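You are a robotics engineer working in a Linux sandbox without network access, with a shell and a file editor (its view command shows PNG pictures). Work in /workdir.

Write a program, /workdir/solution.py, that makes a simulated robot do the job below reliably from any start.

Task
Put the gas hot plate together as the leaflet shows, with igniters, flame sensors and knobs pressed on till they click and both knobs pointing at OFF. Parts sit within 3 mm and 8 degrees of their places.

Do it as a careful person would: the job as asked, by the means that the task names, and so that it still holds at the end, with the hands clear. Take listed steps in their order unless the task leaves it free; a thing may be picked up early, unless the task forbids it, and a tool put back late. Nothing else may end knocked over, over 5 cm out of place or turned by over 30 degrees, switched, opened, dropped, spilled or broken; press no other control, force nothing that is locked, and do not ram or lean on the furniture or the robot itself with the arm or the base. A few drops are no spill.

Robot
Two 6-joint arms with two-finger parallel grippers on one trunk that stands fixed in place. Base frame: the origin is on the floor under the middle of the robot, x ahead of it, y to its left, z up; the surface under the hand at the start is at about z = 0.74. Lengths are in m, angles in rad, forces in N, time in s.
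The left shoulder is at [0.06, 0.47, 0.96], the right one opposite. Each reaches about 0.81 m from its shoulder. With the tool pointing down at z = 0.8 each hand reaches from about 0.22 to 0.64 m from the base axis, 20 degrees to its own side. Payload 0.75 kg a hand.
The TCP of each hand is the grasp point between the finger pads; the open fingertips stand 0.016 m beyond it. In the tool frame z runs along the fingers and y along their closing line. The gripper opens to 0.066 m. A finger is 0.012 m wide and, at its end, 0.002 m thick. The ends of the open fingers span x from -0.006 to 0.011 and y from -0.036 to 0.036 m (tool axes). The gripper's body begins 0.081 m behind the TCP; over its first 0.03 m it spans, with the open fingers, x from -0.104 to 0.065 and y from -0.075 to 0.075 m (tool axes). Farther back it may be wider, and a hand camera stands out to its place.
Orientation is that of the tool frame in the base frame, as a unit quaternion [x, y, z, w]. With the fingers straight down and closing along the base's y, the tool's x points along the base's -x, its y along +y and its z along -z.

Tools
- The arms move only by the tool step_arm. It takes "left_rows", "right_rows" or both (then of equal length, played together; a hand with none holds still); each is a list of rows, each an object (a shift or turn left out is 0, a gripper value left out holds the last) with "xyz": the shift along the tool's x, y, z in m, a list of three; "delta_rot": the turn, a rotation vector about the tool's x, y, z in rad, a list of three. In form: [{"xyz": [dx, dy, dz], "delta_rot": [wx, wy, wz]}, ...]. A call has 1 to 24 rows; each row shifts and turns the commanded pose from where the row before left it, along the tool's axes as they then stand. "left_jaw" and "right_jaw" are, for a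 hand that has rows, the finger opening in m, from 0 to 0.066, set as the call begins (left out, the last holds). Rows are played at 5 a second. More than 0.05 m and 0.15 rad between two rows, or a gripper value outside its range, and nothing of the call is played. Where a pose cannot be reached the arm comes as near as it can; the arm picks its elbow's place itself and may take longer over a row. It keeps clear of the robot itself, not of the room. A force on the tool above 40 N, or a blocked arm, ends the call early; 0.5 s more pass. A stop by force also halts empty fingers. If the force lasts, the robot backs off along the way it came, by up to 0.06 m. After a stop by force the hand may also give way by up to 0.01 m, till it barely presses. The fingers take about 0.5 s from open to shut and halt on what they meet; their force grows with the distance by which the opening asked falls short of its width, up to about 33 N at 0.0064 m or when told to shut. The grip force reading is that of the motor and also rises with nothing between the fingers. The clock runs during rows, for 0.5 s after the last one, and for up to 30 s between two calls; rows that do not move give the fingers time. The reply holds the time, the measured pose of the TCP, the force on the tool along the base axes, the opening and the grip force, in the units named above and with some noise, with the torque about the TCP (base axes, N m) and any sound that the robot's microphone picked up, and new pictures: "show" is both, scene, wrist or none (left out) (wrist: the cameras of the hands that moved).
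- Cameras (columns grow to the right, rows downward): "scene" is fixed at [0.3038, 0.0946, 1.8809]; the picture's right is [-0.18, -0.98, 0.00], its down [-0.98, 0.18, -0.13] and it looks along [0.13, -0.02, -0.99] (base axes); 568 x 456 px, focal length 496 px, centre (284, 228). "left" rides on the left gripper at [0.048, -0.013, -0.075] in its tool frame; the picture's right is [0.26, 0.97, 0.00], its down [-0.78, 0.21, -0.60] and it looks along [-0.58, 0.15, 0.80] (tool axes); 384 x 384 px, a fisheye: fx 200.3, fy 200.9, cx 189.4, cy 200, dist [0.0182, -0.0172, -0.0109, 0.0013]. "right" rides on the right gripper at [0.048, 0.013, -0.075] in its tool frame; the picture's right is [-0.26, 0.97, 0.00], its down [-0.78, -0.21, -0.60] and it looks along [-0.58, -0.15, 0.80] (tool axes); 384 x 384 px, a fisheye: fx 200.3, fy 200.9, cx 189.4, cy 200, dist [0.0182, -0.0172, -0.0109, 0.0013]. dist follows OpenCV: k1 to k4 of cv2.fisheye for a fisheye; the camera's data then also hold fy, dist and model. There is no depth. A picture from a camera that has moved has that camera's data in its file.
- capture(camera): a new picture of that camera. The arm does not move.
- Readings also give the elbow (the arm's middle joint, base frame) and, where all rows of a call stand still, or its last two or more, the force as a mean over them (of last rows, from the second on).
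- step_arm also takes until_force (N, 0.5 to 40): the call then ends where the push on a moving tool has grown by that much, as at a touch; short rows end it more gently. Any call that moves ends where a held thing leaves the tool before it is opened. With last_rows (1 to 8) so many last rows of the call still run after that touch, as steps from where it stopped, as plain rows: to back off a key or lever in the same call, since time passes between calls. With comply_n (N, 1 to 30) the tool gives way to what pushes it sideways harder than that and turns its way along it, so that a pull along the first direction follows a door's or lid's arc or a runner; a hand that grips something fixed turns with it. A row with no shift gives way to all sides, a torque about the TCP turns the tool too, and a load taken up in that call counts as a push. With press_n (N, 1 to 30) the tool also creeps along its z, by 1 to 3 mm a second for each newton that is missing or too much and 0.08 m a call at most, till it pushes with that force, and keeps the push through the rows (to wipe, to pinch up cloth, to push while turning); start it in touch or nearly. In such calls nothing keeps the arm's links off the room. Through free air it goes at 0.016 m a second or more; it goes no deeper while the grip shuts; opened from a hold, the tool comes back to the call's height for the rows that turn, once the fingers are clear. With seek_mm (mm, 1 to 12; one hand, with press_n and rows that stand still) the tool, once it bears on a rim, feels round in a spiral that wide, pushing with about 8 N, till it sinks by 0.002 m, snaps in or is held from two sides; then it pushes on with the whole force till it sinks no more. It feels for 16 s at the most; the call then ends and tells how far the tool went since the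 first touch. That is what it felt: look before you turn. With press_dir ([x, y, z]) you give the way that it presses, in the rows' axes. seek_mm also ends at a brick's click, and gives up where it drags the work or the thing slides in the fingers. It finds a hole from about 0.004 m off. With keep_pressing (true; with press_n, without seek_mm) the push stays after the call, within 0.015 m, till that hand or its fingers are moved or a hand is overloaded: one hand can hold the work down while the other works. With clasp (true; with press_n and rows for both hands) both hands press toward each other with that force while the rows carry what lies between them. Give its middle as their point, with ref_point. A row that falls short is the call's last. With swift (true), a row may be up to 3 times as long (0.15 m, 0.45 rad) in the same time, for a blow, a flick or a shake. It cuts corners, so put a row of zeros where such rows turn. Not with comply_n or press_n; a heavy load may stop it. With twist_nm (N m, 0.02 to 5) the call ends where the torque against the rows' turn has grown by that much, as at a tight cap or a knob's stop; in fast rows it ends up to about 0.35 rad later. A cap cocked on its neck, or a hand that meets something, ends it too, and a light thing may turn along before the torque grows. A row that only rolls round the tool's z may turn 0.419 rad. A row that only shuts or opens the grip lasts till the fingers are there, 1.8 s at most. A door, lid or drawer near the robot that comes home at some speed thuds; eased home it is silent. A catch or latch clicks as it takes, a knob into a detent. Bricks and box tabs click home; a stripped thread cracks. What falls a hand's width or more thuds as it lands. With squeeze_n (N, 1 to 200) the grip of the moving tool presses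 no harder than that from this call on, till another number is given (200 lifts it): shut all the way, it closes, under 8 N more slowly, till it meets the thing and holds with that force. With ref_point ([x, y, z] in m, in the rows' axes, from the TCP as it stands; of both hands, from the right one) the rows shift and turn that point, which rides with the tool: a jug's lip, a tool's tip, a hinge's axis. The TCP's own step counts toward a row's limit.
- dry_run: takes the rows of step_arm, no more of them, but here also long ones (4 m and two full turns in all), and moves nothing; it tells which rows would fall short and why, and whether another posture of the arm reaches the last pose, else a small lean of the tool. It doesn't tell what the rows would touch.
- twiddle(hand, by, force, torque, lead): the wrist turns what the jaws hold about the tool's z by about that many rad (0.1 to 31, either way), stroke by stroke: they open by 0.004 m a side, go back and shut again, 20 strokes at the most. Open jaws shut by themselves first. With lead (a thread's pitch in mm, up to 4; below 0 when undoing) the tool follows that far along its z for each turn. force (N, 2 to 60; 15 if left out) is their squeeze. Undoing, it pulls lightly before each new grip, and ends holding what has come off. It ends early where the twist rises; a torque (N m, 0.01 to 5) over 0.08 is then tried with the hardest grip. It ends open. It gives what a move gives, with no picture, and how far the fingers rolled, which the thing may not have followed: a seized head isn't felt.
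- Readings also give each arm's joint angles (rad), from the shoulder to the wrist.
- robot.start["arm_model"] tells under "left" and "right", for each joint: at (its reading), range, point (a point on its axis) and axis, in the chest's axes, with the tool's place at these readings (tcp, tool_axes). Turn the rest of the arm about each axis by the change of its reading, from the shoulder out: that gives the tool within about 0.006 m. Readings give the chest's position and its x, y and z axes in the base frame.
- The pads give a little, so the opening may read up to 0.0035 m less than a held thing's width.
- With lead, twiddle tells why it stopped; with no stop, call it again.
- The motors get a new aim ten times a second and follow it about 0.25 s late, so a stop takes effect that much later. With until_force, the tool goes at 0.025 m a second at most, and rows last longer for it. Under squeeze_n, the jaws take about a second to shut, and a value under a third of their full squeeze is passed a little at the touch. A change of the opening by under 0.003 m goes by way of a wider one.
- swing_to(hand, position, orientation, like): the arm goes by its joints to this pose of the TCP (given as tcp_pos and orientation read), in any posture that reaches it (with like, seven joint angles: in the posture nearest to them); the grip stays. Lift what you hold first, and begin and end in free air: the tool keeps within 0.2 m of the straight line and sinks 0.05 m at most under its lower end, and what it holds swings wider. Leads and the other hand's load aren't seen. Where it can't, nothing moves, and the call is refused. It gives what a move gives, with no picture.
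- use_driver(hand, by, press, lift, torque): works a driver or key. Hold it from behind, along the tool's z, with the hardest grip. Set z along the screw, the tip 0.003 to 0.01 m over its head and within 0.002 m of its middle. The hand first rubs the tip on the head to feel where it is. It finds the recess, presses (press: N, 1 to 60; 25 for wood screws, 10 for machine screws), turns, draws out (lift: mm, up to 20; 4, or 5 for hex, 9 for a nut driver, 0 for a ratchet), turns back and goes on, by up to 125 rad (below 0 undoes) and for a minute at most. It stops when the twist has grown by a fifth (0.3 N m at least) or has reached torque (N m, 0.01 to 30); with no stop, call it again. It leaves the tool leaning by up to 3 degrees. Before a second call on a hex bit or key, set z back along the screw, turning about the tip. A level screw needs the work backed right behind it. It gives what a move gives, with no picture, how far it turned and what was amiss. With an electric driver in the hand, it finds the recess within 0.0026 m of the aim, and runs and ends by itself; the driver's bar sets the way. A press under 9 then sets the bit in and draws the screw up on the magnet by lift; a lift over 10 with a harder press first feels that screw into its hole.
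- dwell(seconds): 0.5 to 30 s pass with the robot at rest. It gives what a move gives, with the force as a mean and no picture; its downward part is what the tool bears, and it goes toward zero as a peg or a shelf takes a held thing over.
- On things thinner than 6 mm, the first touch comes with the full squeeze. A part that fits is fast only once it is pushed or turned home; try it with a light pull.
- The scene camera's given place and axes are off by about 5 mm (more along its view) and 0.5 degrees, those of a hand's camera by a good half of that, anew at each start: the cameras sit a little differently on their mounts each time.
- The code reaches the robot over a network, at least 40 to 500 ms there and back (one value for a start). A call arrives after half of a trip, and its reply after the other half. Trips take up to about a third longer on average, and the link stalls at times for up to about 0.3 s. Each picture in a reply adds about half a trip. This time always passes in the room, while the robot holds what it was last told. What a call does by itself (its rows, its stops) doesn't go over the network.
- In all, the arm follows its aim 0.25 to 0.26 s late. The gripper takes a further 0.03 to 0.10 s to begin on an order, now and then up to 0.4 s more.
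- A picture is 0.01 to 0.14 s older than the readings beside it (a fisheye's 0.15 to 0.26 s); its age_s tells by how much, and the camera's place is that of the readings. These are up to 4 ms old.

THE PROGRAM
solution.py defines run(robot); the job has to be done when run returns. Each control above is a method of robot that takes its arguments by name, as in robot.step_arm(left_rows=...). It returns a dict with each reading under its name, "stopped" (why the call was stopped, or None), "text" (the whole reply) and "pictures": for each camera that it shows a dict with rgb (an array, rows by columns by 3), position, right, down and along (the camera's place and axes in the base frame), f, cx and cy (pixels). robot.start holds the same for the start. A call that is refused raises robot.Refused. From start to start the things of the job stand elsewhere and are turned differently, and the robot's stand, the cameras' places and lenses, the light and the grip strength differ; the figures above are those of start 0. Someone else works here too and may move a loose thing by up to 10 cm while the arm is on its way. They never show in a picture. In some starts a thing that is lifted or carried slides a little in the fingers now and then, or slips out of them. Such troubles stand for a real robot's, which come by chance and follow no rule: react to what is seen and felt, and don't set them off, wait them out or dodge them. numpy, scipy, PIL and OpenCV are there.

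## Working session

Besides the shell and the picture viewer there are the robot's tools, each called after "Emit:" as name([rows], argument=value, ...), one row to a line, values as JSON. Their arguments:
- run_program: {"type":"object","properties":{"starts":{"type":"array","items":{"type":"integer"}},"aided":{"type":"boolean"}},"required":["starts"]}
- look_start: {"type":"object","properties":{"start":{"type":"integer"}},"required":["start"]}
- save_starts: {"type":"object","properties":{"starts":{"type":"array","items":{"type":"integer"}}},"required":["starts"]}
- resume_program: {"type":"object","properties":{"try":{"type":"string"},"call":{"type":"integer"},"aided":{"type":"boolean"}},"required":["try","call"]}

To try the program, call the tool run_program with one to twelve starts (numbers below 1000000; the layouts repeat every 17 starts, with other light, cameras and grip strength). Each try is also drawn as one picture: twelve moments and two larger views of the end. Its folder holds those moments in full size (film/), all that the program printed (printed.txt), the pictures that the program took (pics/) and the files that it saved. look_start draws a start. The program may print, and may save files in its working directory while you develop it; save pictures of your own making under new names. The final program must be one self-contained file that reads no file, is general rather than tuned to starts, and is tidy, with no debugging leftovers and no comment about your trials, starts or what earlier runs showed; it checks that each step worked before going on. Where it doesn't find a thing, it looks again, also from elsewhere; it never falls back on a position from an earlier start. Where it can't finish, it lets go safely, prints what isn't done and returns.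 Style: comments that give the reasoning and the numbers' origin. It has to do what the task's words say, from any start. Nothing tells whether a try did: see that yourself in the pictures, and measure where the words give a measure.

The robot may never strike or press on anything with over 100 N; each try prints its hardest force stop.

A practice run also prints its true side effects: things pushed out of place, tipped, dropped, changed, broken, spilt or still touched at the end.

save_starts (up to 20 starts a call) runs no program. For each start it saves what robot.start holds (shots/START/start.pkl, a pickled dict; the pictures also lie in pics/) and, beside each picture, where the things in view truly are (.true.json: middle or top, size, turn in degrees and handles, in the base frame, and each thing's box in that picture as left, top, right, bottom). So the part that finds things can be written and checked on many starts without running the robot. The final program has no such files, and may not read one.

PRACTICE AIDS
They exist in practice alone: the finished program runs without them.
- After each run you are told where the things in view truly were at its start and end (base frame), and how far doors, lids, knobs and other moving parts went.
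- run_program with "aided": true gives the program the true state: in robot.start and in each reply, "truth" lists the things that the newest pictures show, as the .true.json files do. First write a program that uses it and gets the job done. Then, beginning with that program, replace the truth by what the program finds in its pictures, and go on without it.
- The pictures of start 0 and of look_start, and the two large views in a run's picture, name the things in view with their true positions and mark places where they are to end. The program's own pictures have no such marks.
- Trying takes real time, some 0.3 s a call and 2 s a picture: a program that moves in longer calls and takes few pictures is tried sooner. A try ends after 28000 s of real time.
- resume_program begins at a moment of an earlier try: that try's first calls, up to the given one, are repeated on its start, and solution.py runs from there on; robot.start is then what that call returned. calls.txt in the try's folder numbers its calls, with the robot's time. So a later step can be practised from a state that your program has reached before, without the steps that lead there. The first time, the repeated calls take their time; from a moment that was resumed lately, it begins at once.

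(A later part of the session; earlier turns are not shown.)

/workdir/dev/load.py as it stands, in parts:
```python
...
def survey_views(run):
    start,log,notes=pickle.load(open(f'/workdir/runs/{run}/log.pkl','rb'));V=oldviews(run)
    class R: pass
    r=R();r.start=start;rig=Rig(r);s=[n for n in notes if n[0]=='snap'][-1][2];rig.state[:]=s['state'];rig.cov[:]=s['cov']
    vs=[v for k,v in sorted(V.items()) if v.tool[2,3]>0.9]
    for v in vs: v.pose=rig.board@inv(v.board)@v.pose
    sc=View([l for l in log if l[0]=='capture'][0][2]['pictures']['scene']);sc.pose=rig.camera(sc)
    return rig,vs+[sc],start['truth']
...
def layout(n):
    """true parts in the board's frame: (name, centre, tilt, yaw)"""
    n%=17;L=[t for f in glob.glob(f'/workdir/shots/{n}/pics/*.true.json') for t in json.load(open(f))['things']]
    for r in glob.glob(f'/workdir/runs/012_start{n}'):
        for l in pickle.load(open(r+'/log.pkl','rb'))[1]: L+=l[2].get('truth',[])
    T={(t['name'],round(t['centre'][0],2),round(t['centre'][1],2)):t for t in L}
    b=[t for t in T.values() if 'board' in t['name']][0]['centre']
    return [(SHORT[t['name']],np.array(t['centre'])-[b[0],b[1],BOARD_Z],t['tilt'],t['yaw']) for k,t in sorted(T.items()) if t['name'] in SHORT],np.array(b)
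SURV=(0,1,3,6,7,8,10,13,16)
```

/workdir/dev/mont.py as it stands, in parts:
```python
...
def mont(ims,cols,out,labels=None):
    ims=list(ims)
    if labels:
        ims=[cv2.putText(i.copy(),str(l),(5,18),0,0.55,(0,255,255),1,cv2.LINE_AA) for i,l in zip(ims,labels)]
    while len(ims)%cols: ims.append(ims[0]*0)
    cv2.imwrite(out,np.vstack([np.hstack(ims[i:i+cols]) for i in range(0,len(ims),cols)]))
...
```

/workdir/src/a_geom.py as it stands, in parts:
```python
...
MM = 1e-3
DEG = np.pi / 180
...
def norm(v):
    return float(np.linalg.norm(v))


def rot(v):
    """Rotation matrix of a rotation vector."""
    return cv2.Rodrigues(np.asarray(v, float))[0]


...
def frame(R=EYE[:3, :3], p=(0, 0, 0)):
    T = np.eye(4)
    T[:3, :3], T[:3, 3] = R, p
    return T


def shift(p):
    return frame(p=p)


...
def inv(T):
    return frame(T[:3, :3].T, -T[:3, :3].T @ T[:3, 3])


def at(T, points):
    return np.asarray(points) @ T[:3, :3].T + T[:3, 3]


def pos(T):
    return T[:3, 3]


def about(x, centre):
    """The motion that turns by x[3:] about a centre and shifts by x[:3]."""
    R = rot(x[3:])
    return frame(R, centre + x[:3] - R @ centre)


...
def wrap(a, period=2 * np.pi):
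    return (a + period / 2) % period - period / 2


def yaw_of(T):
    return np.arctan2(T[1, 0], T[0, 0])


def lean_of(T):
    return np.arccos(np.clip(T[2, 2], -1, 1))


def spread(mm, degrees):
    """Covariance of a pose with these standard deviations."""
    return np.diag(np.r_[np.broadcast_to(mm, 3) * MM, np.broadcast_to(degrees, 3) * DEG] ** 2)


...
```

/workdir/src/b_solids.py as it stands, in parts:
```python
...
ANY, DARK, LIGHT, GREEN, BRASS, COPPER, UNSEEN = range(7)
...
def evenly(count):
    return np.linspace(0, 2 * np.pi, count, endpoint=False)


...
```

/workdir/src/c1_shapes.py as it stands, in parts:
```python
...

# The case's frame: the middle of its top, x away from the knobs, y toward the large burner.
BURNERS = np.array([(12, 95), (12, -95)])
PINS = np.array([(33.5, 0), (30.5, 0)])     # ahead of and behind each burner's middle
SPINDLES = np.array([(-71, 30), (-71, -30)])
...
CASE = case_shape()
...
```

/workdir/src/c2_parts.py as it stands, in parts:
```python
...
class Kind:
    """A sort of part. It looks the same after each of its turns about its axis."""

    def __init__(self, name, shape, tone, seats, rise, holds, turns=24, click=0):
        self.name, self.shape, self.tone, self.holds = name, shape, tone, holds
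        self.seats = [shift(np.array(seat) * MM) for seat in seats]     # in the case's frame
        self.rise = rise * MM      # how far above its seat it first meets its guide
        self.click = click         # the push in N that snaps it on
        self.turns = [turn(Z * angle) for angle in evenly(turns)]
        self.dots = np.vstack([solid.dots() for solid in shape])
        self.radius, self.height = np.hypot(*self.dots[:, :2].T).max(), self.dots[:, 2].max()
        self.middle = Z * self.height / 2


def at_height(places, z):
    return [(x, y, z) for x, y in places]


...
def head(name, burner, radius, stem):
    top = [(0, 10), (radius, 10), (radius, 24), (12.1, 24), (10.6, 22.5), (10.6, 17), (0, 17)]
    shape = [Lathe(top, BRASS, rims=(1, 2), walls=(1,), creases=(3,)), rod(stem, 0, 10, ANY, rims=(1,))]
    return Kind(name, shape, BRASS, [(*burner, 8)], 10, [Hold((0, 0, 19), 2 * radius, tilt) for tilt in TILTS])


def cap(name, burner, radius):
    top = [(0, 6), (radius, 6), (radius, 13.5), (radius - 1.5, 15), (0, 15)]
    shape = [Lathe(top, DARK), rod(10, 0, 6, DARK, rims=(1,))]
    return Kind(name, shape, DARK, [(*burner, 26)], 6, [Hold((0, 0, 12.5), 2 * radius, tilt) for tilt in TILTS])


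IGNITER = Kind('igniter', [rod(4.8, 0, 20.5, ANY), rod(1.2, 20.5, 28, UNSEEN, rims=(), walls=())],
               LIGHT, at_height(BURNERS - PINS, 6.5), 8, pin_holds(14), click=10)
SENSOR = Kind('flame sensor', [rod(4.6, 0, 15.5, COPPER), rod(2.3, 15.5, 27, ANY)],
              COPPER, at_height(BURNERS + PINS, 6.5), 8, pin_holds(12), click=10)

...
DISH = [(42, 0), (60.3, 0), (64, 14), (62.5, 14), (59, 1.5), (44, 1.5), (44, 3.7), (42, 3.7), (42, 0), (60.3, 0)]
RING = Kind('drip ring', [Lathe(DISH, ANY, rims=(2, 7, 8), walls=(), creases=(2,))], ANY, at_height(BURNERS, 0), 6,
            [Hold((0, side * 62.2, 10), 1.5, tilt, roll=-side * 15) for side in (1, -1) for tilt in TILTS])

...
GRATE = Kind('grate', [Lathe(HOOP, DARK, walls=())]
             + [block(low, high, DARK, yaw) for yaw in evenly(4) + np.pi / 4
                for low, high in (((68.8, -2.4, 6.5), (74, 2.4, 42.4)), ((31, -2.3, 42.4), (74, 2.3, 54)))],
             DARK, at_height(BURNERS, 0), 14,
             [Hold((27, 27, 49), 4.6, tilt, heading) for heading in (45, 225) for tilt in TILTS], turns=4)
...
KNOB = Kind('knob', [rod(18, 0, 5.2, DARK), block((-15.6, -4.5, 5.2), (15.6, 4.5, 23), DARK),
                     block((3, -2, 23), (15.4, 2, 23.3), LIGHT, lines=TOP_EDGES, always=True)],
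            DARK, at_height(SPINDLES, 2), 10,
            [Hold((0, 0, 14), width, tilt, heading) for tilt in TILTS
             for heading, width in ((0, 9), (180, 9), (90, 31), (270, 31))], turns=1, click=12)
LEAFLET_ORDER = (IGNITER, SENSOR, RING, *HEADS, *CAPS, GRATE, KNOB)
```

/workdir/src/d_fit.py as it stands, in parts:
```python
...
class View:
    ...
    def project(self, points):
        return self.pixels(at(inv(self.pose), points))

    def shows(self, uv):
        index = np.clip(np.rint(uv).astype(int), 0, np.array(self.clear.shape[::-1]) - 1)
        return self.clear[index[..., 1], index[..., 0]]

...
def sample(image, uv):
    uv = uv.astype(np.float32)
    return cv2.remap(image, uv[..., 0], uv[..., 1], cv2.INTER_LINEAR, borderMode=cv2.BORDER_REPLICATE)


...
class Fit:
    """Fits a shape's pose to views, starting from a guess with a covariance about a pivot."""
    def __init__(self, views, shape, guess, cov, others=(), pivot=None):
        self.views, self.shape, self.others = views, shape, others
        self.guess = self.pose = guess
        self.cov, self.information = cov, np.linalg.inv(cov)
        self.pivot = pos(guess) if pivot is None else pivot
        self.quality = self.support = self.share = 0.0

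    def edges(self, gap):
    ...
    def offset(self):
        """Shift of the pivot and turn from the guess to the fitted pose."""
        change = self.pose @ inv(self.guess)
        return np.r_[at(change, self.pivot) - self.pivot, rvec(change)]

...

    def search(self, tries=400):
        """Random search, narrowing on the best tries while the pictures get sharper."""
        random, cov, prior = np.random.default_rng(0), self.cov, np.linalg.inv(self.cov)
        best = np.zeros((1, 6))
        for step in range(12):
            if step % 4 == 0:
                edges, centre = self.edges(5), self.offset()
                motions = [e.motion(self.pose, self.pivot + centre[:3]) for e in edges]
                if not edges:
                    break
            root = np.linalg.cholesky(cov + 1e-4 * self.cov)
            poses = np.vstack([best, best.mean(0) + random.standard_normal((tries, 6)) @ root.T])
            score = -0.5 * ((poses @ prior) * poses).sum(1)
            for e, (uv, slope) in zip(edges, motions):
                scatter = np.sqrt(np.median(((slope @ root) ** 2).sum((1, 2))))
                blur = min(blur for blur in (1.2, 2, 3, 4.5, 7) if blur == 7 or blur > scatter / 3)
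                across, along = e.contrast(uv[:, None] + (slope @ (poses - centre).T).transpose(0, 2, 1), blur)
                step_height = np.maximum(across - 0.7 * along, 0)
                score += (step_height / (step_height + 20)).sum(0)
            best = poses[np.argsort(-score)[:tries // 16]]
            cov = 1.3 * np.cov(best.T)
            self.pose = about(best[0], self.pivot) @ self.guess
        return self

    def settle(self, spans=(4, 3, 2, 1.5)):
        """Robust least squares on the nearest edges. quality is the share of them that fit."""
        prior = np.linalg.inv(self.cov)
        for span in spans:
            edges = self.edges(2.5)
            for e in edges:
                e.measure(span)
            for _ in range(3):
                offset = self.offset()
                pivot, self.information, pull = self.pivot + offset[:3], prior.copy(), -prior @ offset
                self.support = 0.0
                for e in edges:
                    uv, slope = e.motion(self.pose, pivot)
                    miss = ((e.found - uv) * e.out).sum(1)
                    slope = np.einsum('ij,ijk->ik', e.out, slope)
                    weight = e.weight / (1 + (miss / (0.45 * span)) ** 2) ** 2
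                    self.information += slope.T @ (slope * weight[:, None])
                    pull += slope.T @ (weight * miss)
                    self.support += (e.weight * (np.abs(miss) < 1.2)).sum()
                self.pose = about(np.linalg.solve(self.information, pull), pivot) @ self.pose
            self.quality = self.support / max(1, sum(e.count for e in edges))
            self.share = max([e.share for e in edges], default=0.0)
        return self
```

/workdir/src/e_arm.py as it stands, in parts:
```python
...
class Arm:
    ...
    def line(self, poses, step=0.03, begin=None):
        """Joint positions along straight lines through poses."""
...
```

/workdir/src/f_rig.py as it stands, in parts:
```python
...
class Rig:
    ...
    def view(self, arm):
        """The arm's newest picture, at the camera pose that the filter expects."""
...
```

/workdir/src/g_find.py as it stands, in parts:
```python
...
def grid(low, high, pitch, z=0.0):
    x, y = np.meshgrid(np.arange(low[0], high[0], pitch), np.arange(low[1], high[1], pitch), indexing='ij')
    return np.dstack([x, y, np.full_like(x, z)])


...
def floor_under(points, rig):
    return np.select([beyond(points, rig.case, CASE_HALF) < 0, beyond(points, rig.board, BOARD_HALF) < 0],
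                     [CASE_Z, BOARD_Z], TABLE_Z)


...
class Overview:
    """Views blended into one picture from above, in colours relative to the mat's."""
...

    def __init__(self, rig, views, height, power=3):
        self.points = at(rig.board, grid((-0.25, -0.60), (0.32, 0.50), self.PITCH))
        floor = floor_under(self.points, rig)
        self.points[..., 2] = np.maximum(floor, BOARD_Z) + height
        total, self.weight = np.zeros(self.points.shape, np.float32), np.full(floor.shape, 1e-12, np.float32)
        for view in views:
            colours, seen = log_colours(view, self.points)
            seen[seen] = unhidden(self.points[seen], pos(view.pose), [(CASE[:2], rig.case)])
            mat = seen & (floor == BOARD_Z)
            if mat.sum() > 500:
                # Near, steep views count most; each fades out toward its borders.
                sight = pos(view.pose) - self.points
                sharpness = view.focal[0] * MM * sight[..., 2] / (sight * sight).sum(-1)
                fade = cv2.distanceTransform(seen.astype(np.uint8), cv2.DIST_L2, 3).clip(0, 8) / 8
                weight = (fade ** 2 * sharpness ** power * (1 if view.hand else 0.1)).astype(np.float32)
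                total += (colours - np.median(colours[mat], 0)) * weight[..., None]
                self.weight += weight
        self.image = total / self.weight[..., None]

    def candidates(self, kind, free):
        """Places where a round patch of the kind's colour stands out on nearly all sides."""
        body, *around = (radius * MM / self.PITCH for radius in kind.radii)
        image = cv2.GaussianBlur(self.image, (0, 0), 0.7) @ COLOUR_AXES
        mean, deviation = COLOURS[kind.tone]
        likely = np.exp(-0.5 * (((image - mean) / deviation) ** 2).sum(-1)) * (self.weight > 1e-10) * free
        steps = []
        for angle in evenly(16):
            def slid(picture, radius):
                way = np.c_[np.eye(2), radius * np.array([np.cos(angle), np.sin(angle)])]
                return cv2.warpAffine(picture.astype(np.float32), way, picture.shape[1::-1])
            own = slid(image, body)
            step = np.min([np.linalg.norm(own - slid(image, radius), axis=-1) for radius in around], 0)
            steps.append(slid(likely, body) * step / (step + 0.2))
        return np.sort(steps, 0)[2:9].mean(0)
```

```bash
cd /workdir && python3 - <<'EOF'
s=open('src/d_fit.py').read()
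s=s.replace('self.quality = self.support = self.share = 0.0','self.quality = self.support = self.share = 0.0\n        self.merit = -np.inf    # ranks rival fits: outline found, less outline missed')
s=s.replace('def search(self, tries=400):','def search(self, tries=400, steps=12):').replace('for step in range(12):','for step in range(steps):')
s=s.replace('score += (step_height / (step_height + 20)).sum(0)','score += (step_height / (step_height + 20) - 0.2).sum(0)')
s=s.replace('''            self.pose = about(best[0], self.pivot) @ self.guess
''','''            self.pose, self.merit = about(best[0], self.pivot) @ self.guess, score.max()
''')
s=s.replace('''        best = np.zeros((1, 6))
''','''        best = self.offset()[None]
''')
s=s.replace('''            self.quality = self.support / max(1, sum(e.count for e in edges))
''','''            count = sum(e.count for e in edges)
            self.quality, self.merit = self.support / max(1, count), self.support - 0.5 * count
''')
open('src/d_fit.py','w').write(s)

s=open('src/c2_parts.py').read()
s=s.replace('''    def __init__(self, name, shape, tone, seats, rise, holds, turns=24, click=0):
        self.name, self.shape, self.tone, self.holds = name, shape, tone, holds
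''','''    def __init__(self, name, shape, tone, radii, leans, seats, rise, holds, turns=24, click=0):
        self.name, self.shape, self.tone, self.holds = name, shape, tone, holds
        self.radii = radii         # of circles that lie on it and beside it, seen from above
        self.leans = np.array(leans) * DEG     # how it can lie: on a side, or over the board's edge
''')
s=s.replace('''    return Kind(name, shape, BRASS, [(*burner, 8)], 10, [''','''    return Kind(name, shape, BRASS, (radius - 8, radius + 7), (0, 40), [(*burner, 8)], 10,
                [''')
s=s.replace('''    return Kind(name, shape, DARK, [(*burner, 26)], 6, [''','''    return Kind(name, shape, DARK, (radius - 8, radius + 6), (0, 30), [(*burner, 26)], 6,
                [''')
s=s.replace('LIGHT, at_height(BURNERS - PINS','LIGHT, (2, 9), (0, 90), at_height(BURNERS - PINS').replace('COPPER, at_height(BURNERS + PINS','COPPER, (2, 9), (0, 90), at_height(BURNERS + PINS')
s=s.replace('''creases=(2,))], ANY, at_height(BURNERS, 0), 6,''','''creases=(2,))],
            ANY, (53, 35, 71), (0, 8), at_height(BURNERS, 0), 6,''')
s=s.replace('DARK, at_height(BURNERS, 0), 14','DARK, (71, 63, 79), (0, 8), at_height(BURNERS, 0), 14').replace('DARK, at_height(SPINDLES, 2)','DARK, (12, 24), (0, 33), at_height(SPINDLES, 2)')
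s=s.replace('''        self.dots = np.vstack''','''        self.yaws = [0] if turns == 24 else evenly(12)[:12 // turns]     # that look different
        self.dots = np.vstack''')
open('src/c2_parts.py','w').write(s)

s=open('src/g_find.py').read()
s=s.replace(', height, power=3)',', height)').replace('** power','** 3').replace('1e-12, np.float32','1e-6, np.float32').replace('> 1e-10','> 1e-4')
s=s.replace('def candidates(self, kind, free):','def score(self, kind):').replace(' * free\n','\n').replace('"""Places where a round','"""How well a round')
s+='''

class Part:
    def __init__(self, kind, pose):
        self.kind, self.pose, self.seat = kind, pose, None

    @property
    def middle(self):
        return at(self.pose, self.kind.middle)


class Bench:
    """What lies where."""

    def __init__(self, rig):
        self.rig, self.parts = rig, []

    def near(self, point, reach, but=None):
        """The case and the parts that may hide something around a point."""
        return [(CASE, self.rig.case)] + [(part.kind.shape, part.pose) for part in self.parts if part is not but
                                          and norm(part.middle - point) < reach + part.kind.radius]

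    def gap_under(self, kind, pose):
        dots = at(pose, kind.dots)
        return (dots[:, 2] - floor_under(dots, self.rig)).min()

    def lowered(self, kind, axes, point):
        pose = frame(axes, point) @ shift(-kind.middle)
        return shift(-Z * self.gap_under(kind, pose)) @ pose

    def spot(self, kind, views, point):
        """The best fit near a point, among all the ways in which the kind can lie."""
        views = [view for view in views if view.shows(view.project(point))]
        views = sorted(views, key=lambda view: norm(pos(view.pose) - point) / view.focal[0])[:3]
        others, finalists = self.near(point, kind.radius + 0.03), []
        others[0] = CASE[:2], self.rig.case
        for lean in kind.leans:
            cov = spread((4, 4, 3), (9, 9, 10)) if lean else spread((4, 4, 1.5), (1, 1, 10))
            fits = []
            for toward, yaw in itertools.product(evenly(12 if lean > 1 else 6 if lean else 1), kind.yaws):
                pose = self.lowered(kind, rot(rot(Z * toward) @ Y * lean) @ rot(Z * yaw), point)
                fits.append(Fit(views[:2], kind.shape, pose, cov, others, at(pose, kind.middle)).search(128, 4))
            for fit in sorted(fits, key=lambda fit: -fit.merit)[:3]:
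                fit.views = views
                fit.search().settle()
                fit.merit -= 0.5 * (self.gap_under(kind, fit.pose) / (1.5 * MM)) ** 2 + 3 * (lean > 0)
                finalists.append(fit)
        return max(finalists, key=lambda fit: fit.merit)

    def find(self, views):
        """Looks for all parts that are missing, the large ones first."""
        overviews = [Overview(self.rig, views, height * MM) for height in (-4, 8, 20)]
        points = overviews[1].points
        for kind in sorted(LEAFLET_ORDER, key=lambda kind: (kind.tone != BRASS, -kind.radius)):
            missing = len(kind.seats) - sum(part.kind is kind for part in self.parts)
            if not missing:
                continue
            score = np.max([overview.score(kind) for overview in overviews], 0) * self.free(points)
            peaks = (score == ndimage.maximum_filter(score, 11)) & (score > max(0.1, 0.5 * score.max()))
            order = np.argsort(-score[peaks])[:missing + 2]
            fits = [self.spot(kind, views, point) for point in points[peaks][order]]
            for fit, sc in zip(fits, score[peaks][order]): DBG(kind, fit, sc)
            for fit in sorted(fits, key=lambda fit: -fit.merit):
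                if missing and fit.quality > 0.5 and self.free(at(fit.pose, kind.middle)):
                    self.parts.append(Part(kind, fit.pose))
                    missing -= 1

    def free(self, points):
        """Which places are on the table and not taken by a known part."""
        x, y, _ = np.moveaxis(at(inv(self.rig.board), points), -1, 0)
        free = (x > TABLE_FRONT) & (y < TABLE_LEFT)
        for part in self.parts:
            free &= np.linalg.norm((points - part.middle)[..., :2], axis=-1) > part.kind.radius
        return free
'''
open('src/g_find.py','w').write(s)
s=open('src/c1_shapes.py').read()
s=s.replace('''
# The case's frame''','''TABLE_FRONT, TABLE_LEFT = -0.200, 0.440     # in the board's frame
PEGS = np.array([(0, 395), (0, -395), (-115, 22), (-115, -22)])     # on the mat

# The case's frame''')
open('src/c1_shapes.py','w').write(s)
EOF
cat > tmp/t.py <<'EOF'
exec(open('/workdir/dev/load.py').read())
for n in map(int,sys.argv[1:]):
    rig,vs,truth=survey_views(f'012_start{n}');L,b=layout(n);t=time.time();line=[]
    def DBG(kind,fit,sc):
        c=at(inv(rig.board),at(fit.pose,kind.middle));tr=min([l for l in L if l[0]==kind.name],key=lambda l:norm(l[1]-c))
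        if norm(tr[1]-c)<.015:
            y='' if kind not in(KNOB,GRATE) else ' y%.0f'%(wrap(yaw_of(fit.pose)-(tr[3]+(90 if kind is KNOB else 0))*DEG,2*np.pi/len(kind.turns))/DEG)
            line.append(f'{kind.name} {np.round((c-tr[1])*1e3).astype(int)} t{lean_of(fit.pose)/DEG:.0f}/{tr[2]}{y} q{fit.quality:.2f} m{fit.merit:.0f}')
        else: line.append(f'  ({kind.name[:7]} q{fit.quality:.2f} m{fit.merit:.0f} s{sc:.2f})')
    B=Bench(rig);B.find(vs);print(n,len(B.parts),round(time.time()-t),'; '.join(line))
EOF
export OMP_NUM_THREADS=1; (python3 tmp/t.py 0 7 > tmp/o1 2>&1 & python3 tmp/t.py 1 16 > tmp/o2 2>&1; wait); cat tmp/o1 tmp/o2
```

```text
0 13 35 large head [-1  0 -1] t0/0 q0.71 m45;   (large h q0.42 m-32 s0.32); small head [ 1  0 -2] t47/45 q0.69 m28; grate [1 0 0] t0/0 y0 q0.73 m245; grate [0 1 1] t0/0 y-0 q0.67 m156; drip ring [ 0  2 -2] t1/0 q0.71 m78; drip ring [ 0  0 -1] t1/0 q0.80 m126;   (large c q0.38 m-17 s0.44); large cap [-1  0  4] t12/0 q0.61 m12;   (large c q0.26 m-31 s0.38); small cap [-1  1 -1] t0/0 q0.88 m44;   (small c q0.57 m0 s0.58);   (small c q0.54 m0 s0.50); knob [-1  2  0] t35/33 y16 q0.81 m26;   (knob q0.28 m-21 s0.59);   (knob q0.48 m-6 s0.54);   (knob q0.42 m-9 s0.51); igniter [-1  1 -1] t0/0 q0.67 m8; igniter [-2  0  0] t0/0 q0.80 m14;   (igniter q0.47 m-1 s0.45);   (igniter q0.47 m-9 s0.42); flame sensor [ 0  1 -1] t0/0 q0.52 m1; flame sensor [ 1 -1 -1] t0/0 q0.74 m16;   (flame s q0.33 m-19 s0.44);   (flame s q0.17 m-26 s0.43)
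7 14 31 large head [-1  0 -2] t0/0 q0.75 m52;   (large h q0.40 m-24 s0.48); small head [ 0 -2 -4] t0/0 q0.73 m34; grate [ 1 -1  0] t1/0 y0 q0.70 m220; grate [0 1 1] t0/0 y0 q0.71 m187; drip ring [ 1 -3 -3] t1/0 q0.83 m119; drip ring [ 1  1 -1] t1/0 q0.83 m130;   (drip ri q0.29 m-81 s0.34); large cap [ 0 -1 -3] t11/0 q0.73 m29;   (large c q0.27 m-27 s0.43);   (large c q0.21 m-28 s0.41);   (small c q0.58 m5 s0.68); small cap [-1  1 -4] t38/38 q0.74 m22;   (small c q0.60 m-0 s0.62); knob [1 0 1] t0/0 y-0 q0.81 m48; knob [-1  1  0] t0/0 y0 q0.79 m42;   (knob q0.39 m-12 s0.59);   (knob q0.36 m-12 s0.54); igniter [ 8 -1  9] t0/90 q0.30 m-9; igniter [ 0  0 -8] t93/0 q0.50 m-3;   (igniter q0.69 m-4 s0.44);   (igniter q0.46 m-11 s0.44); flame sensor [ 1 -2 -1] t0/0 q0.58 m5; flame sensor [ 0  1 -1] t0/0 q0.64 m10;   (flame s q0.25 m-27 s0.51);   (flame s q0.20 m-13 s0.43)
1 14 34 large head [-1 -1 -2] t1/0 q0.86 m77; small head [ 0 -2 -4] t52/51 q0.79 m55;   (small h q0.28 m-7 s0.38);   (small h q0.18 m-10 s0.29); grate [ 1  0 -1] t0/0 y-1 q0.71 m226; grate [ 1 -1  0] t0/0 y-0 q0.69 m217; drip ring [-1  0 -1] t1/0 q0.86 m142; drip ring [ 0 -2  1] t1/0 q0.82 m139;   (drip ri q0.12 m-175 s0.35);   (drip ri q0.13 m-166 s0.33);   (large c q0.47 m-16 s0.60); large cap [-1 -2 -2] t0/0 q0.78 m39; small cap [-1  0 -1] t0/0 q0.92 m46;   (small c q0.60 m1 s0.66);   (small c q0.57 m1 s0.64); knob [-2  0  6] t10/0 y17 q0.70 m19; knob [-1 -1  1] t0/0 y-1 q0.62 m13;   (knob q0.50 m-3 s0.43);   (knob q0.23 m-28 s0.41); igniter [ 0 -1 -1] t0/0 q0.72 m10; igniter [ 8 -3  9] t0/90 q0.54 m2;   (igniter q0.54 m-0 s0.48);   (igniter q0.47 m-9 s0.47); flame sensor [0 1 0] t0/0 q0.52 m1; flame sensor [ 2 -1 -1] t0/0 q0.60 m6; flame sensor [ -9   3 -11] t89/0 q0.35 m-17;   (flame s q0.07 m-9 s0.55)
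16 13 32 large head [-1  0 -4] t44/43 q0.83 m66;   (large h q0.33 m-39 s0.42); small head [-1  0 -2] t0/0 q0.86 m63; grate [1 0 0] t0/0 y-1 q0.64 m152; grate [ 0 -1  0] t0/0 y-0 q0.68 m202; drip ring [-1  1  1] t3/0 q0.88 m173; drip ring [ 0 -1  2] t4/0 q0.77 m118;   (drip ri q0.12 m-178 s0.33);   (large c q0.38 m-21 s0.56); large cap [-1  0 -1] t0/0 q0.69 m26;   (large c q0.33 m-22 s0.30); small cap [-1 -1 -2] t33/33 q0.89 m39;   (small c q0.52 m-2 s0.63);   (small c q0.56 m4 s0.52); knob [-1  1  1] t0/0 y2 q0.73 m24; knob [-1 -1  1] t0/0 y-3 q0.73 m22;   (knob q0.27 m-24 s0.45);   (knob q0.25 m-25 s0.41); igniter [-1 -1 -1] t0/0 q0.71 m10; igniter [-3 -3  1] t0/0 q0.56 m3;   (igniter q0.30 m-10 s0.43);   (igniter q0.35 m-11 s0.43); flame sensor [ 1 -1  0] t0/0 q0.47 m-2; flame sensor [0 1 0] t0/0 q0.53 m1;   (flame s q0.19 m-25 s0.43);   (flame s q0.26 m-5 s0.38)
```

```bash
cd /workdir && cat > tmp/t.py <<'EOF'
exec(open('/workdir/dev/load.py').read())
ims=[]
for n in SURV:
    rig,vs,truth=survey_views(f'012_start{n}');print(n,pos(vs[-1].pose))
for n in (0,7,16):
    rig,vs,truth=survey_views(f'012_start{n}');v=vs[-1]
    for z in (0.80,0.86):
        P=grid((-0.1,-0.7),(0.36,0.7),2*MM,z);im=sample(v.rgb,v.project(P))[...,::-1];im=(255*(im/255.)**0.5).astype(np.uint8)
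        for x in (0,.1,.2,.3): im[int(round((x+.1)/.002)),::6]=(0,0,255)
        for y in np.arange(-.6,.61,.2): im[::6,int(round((y+.7)/.002))]=(0,0,255)
        ims.append(np.ascontiguousarray(im[::-1,::-1]))
mont(ims,2,'tmp/a.png')
EOF
python3 tmp/t.py
```

```text
0 [0.3  0.1  1.88]
1 [0.13 0.31 2.15]
3 [0.05 0.09 2.27]
6 [0.14 0.02 1.84]
7 [-0.32  0.79  1.7 ]
8 [-0.22 -0.76  1.7 ]
10 [ 0.28 -0.37  1.87]
13 [-0.07  0.78  1.81]
16 [ 0.14 -0.12  1.83]
```

View /workdir/tmp/a.png

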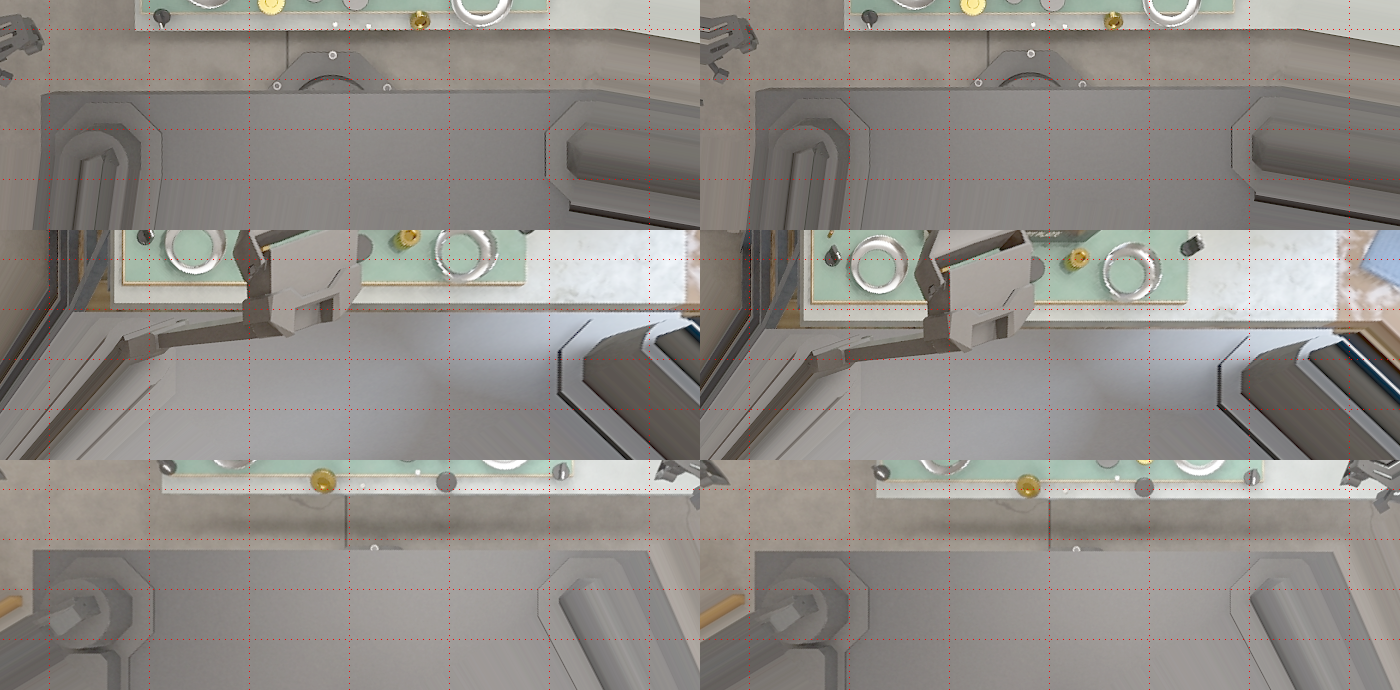

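```bash
cd /workdir && cat > tmp/t.py <<'EOF'
import pickle,glob,re
seen=set()
for f in sorted(glob.glob('runs/*/log.pkl')):
    try: d=pickle.load(open(f,'rb'))
    except Exception as e: print(f,e);continue
    log=d[1] if isinstance(d,tuple) else d
    for l in log:
        try: r=[x for x in l if isinstance(x,dict) and 'text' in x][0]
        except Exception: continue
        for t in r['text'].split('\n'):
            if not t.startswith(('clock','left_','right_','chest','left joints','right joints')):
                k=re.sub(r'[-\d.]+','#',t)
                if k not in seen: seen.add(k);print(f[5:15],repr(r.get('stopped')),'|',t[:330],'|',[k for k in r if not k.startswith(('left','right','chest'))])
EOF
python3 tmp/t.py
```

```text
003_start0 None | left hand out of reach, approached as far as the arm can: row 5 (row 5: the arm is stretched; short by 0.01 m and 0.0 rad) | ['stopped', 'text', 'clock', 'truth', 'pictures']
004_start4 'stopped in row 4 (left hand): the force on the tool passed its limit at 40 N (the readings are from after the stop); the commanded pose is now the measured one' | stops so far: 1, the hardest at 40 N | ['stopped', 'text', 'clock', 'stops so far', 'stopped in row 4 (left hand)', 'truth', 'pictures']
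004_start4 'stopped in row 4 (left hand): the force on the tool passed its limit at 40 N (the readings are from after the stop); the commanded pose is now the measured one' | stopped in row 4 (left hand): the force on the tool passed its limit at 40 N (the readings are from after the stop); the commanded pose is now the measured one | ['stopped', 'text', 'clock', 'stops so far', 'stopped in row 4 (left hand)', 'truth', 'pictures']
004_start4 None | right hand out of reach, approached as far as the arm can: row 1 (row 1: the arm can't take that pose from this posture; short by 0.001 m and 0.105 rad) | ['stopped', 'text', 'clock', 'stops so far', 'truth', 'pictures']
004_start4 None | right hand out of reach, approached as far as the arm can: row 9 (row 9: joint 6 at its end (1 is at the shoulder); short by 0.006 m and 0.14 rad) | ['stopped', 'text', 'clock', 'stops so far', 'truth', 'pictures']
004_start4 'stopped in row 2 (right hand): the force on the tool passed its limit at 40 N (the readings are from after the stop); the commanded pose is now the measured one' | stopped in row 2 (right hand): the force on the tool passed its limit at 40 N (the readings are from after the stop); the commanded pose is now the measured one | ['stopped', 'text', 'clock', 'stops so far', 'stopped in row 2 (right hand)', 'truth', 'pictures']
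006_start4 None | taken | ['stopped', 'text', 'taken', 'pictures']
010_start4 None | heard: snap | ['stopped', 'text', 'clock', 'heard', 'truth', 'pictures']
010_start4 None | the left tool went since the first touch: [-0.0003, 0.0001, -0.0004] | ['stopped', 'text', 'clock', 'the left tool went since the first touch', 'truth', 'pictures']
011_start4 None | left hand out of reach, approached as far as the arm can: row 4 (row 4: the arm can't take that pose from this posture; short by 0.011 m and 0.052 rad) | ['stopped', 'text', 'clock', 'truth', 'pictures']
011_start4 None | left hand out of reach, approached as far as the arm can: row 3 (row 3: the arm would meet the robot's body; short by 0.015 m and 0.052 rad) | ['stopped', 'text', 'clock', 'truth', 'pictures']
```

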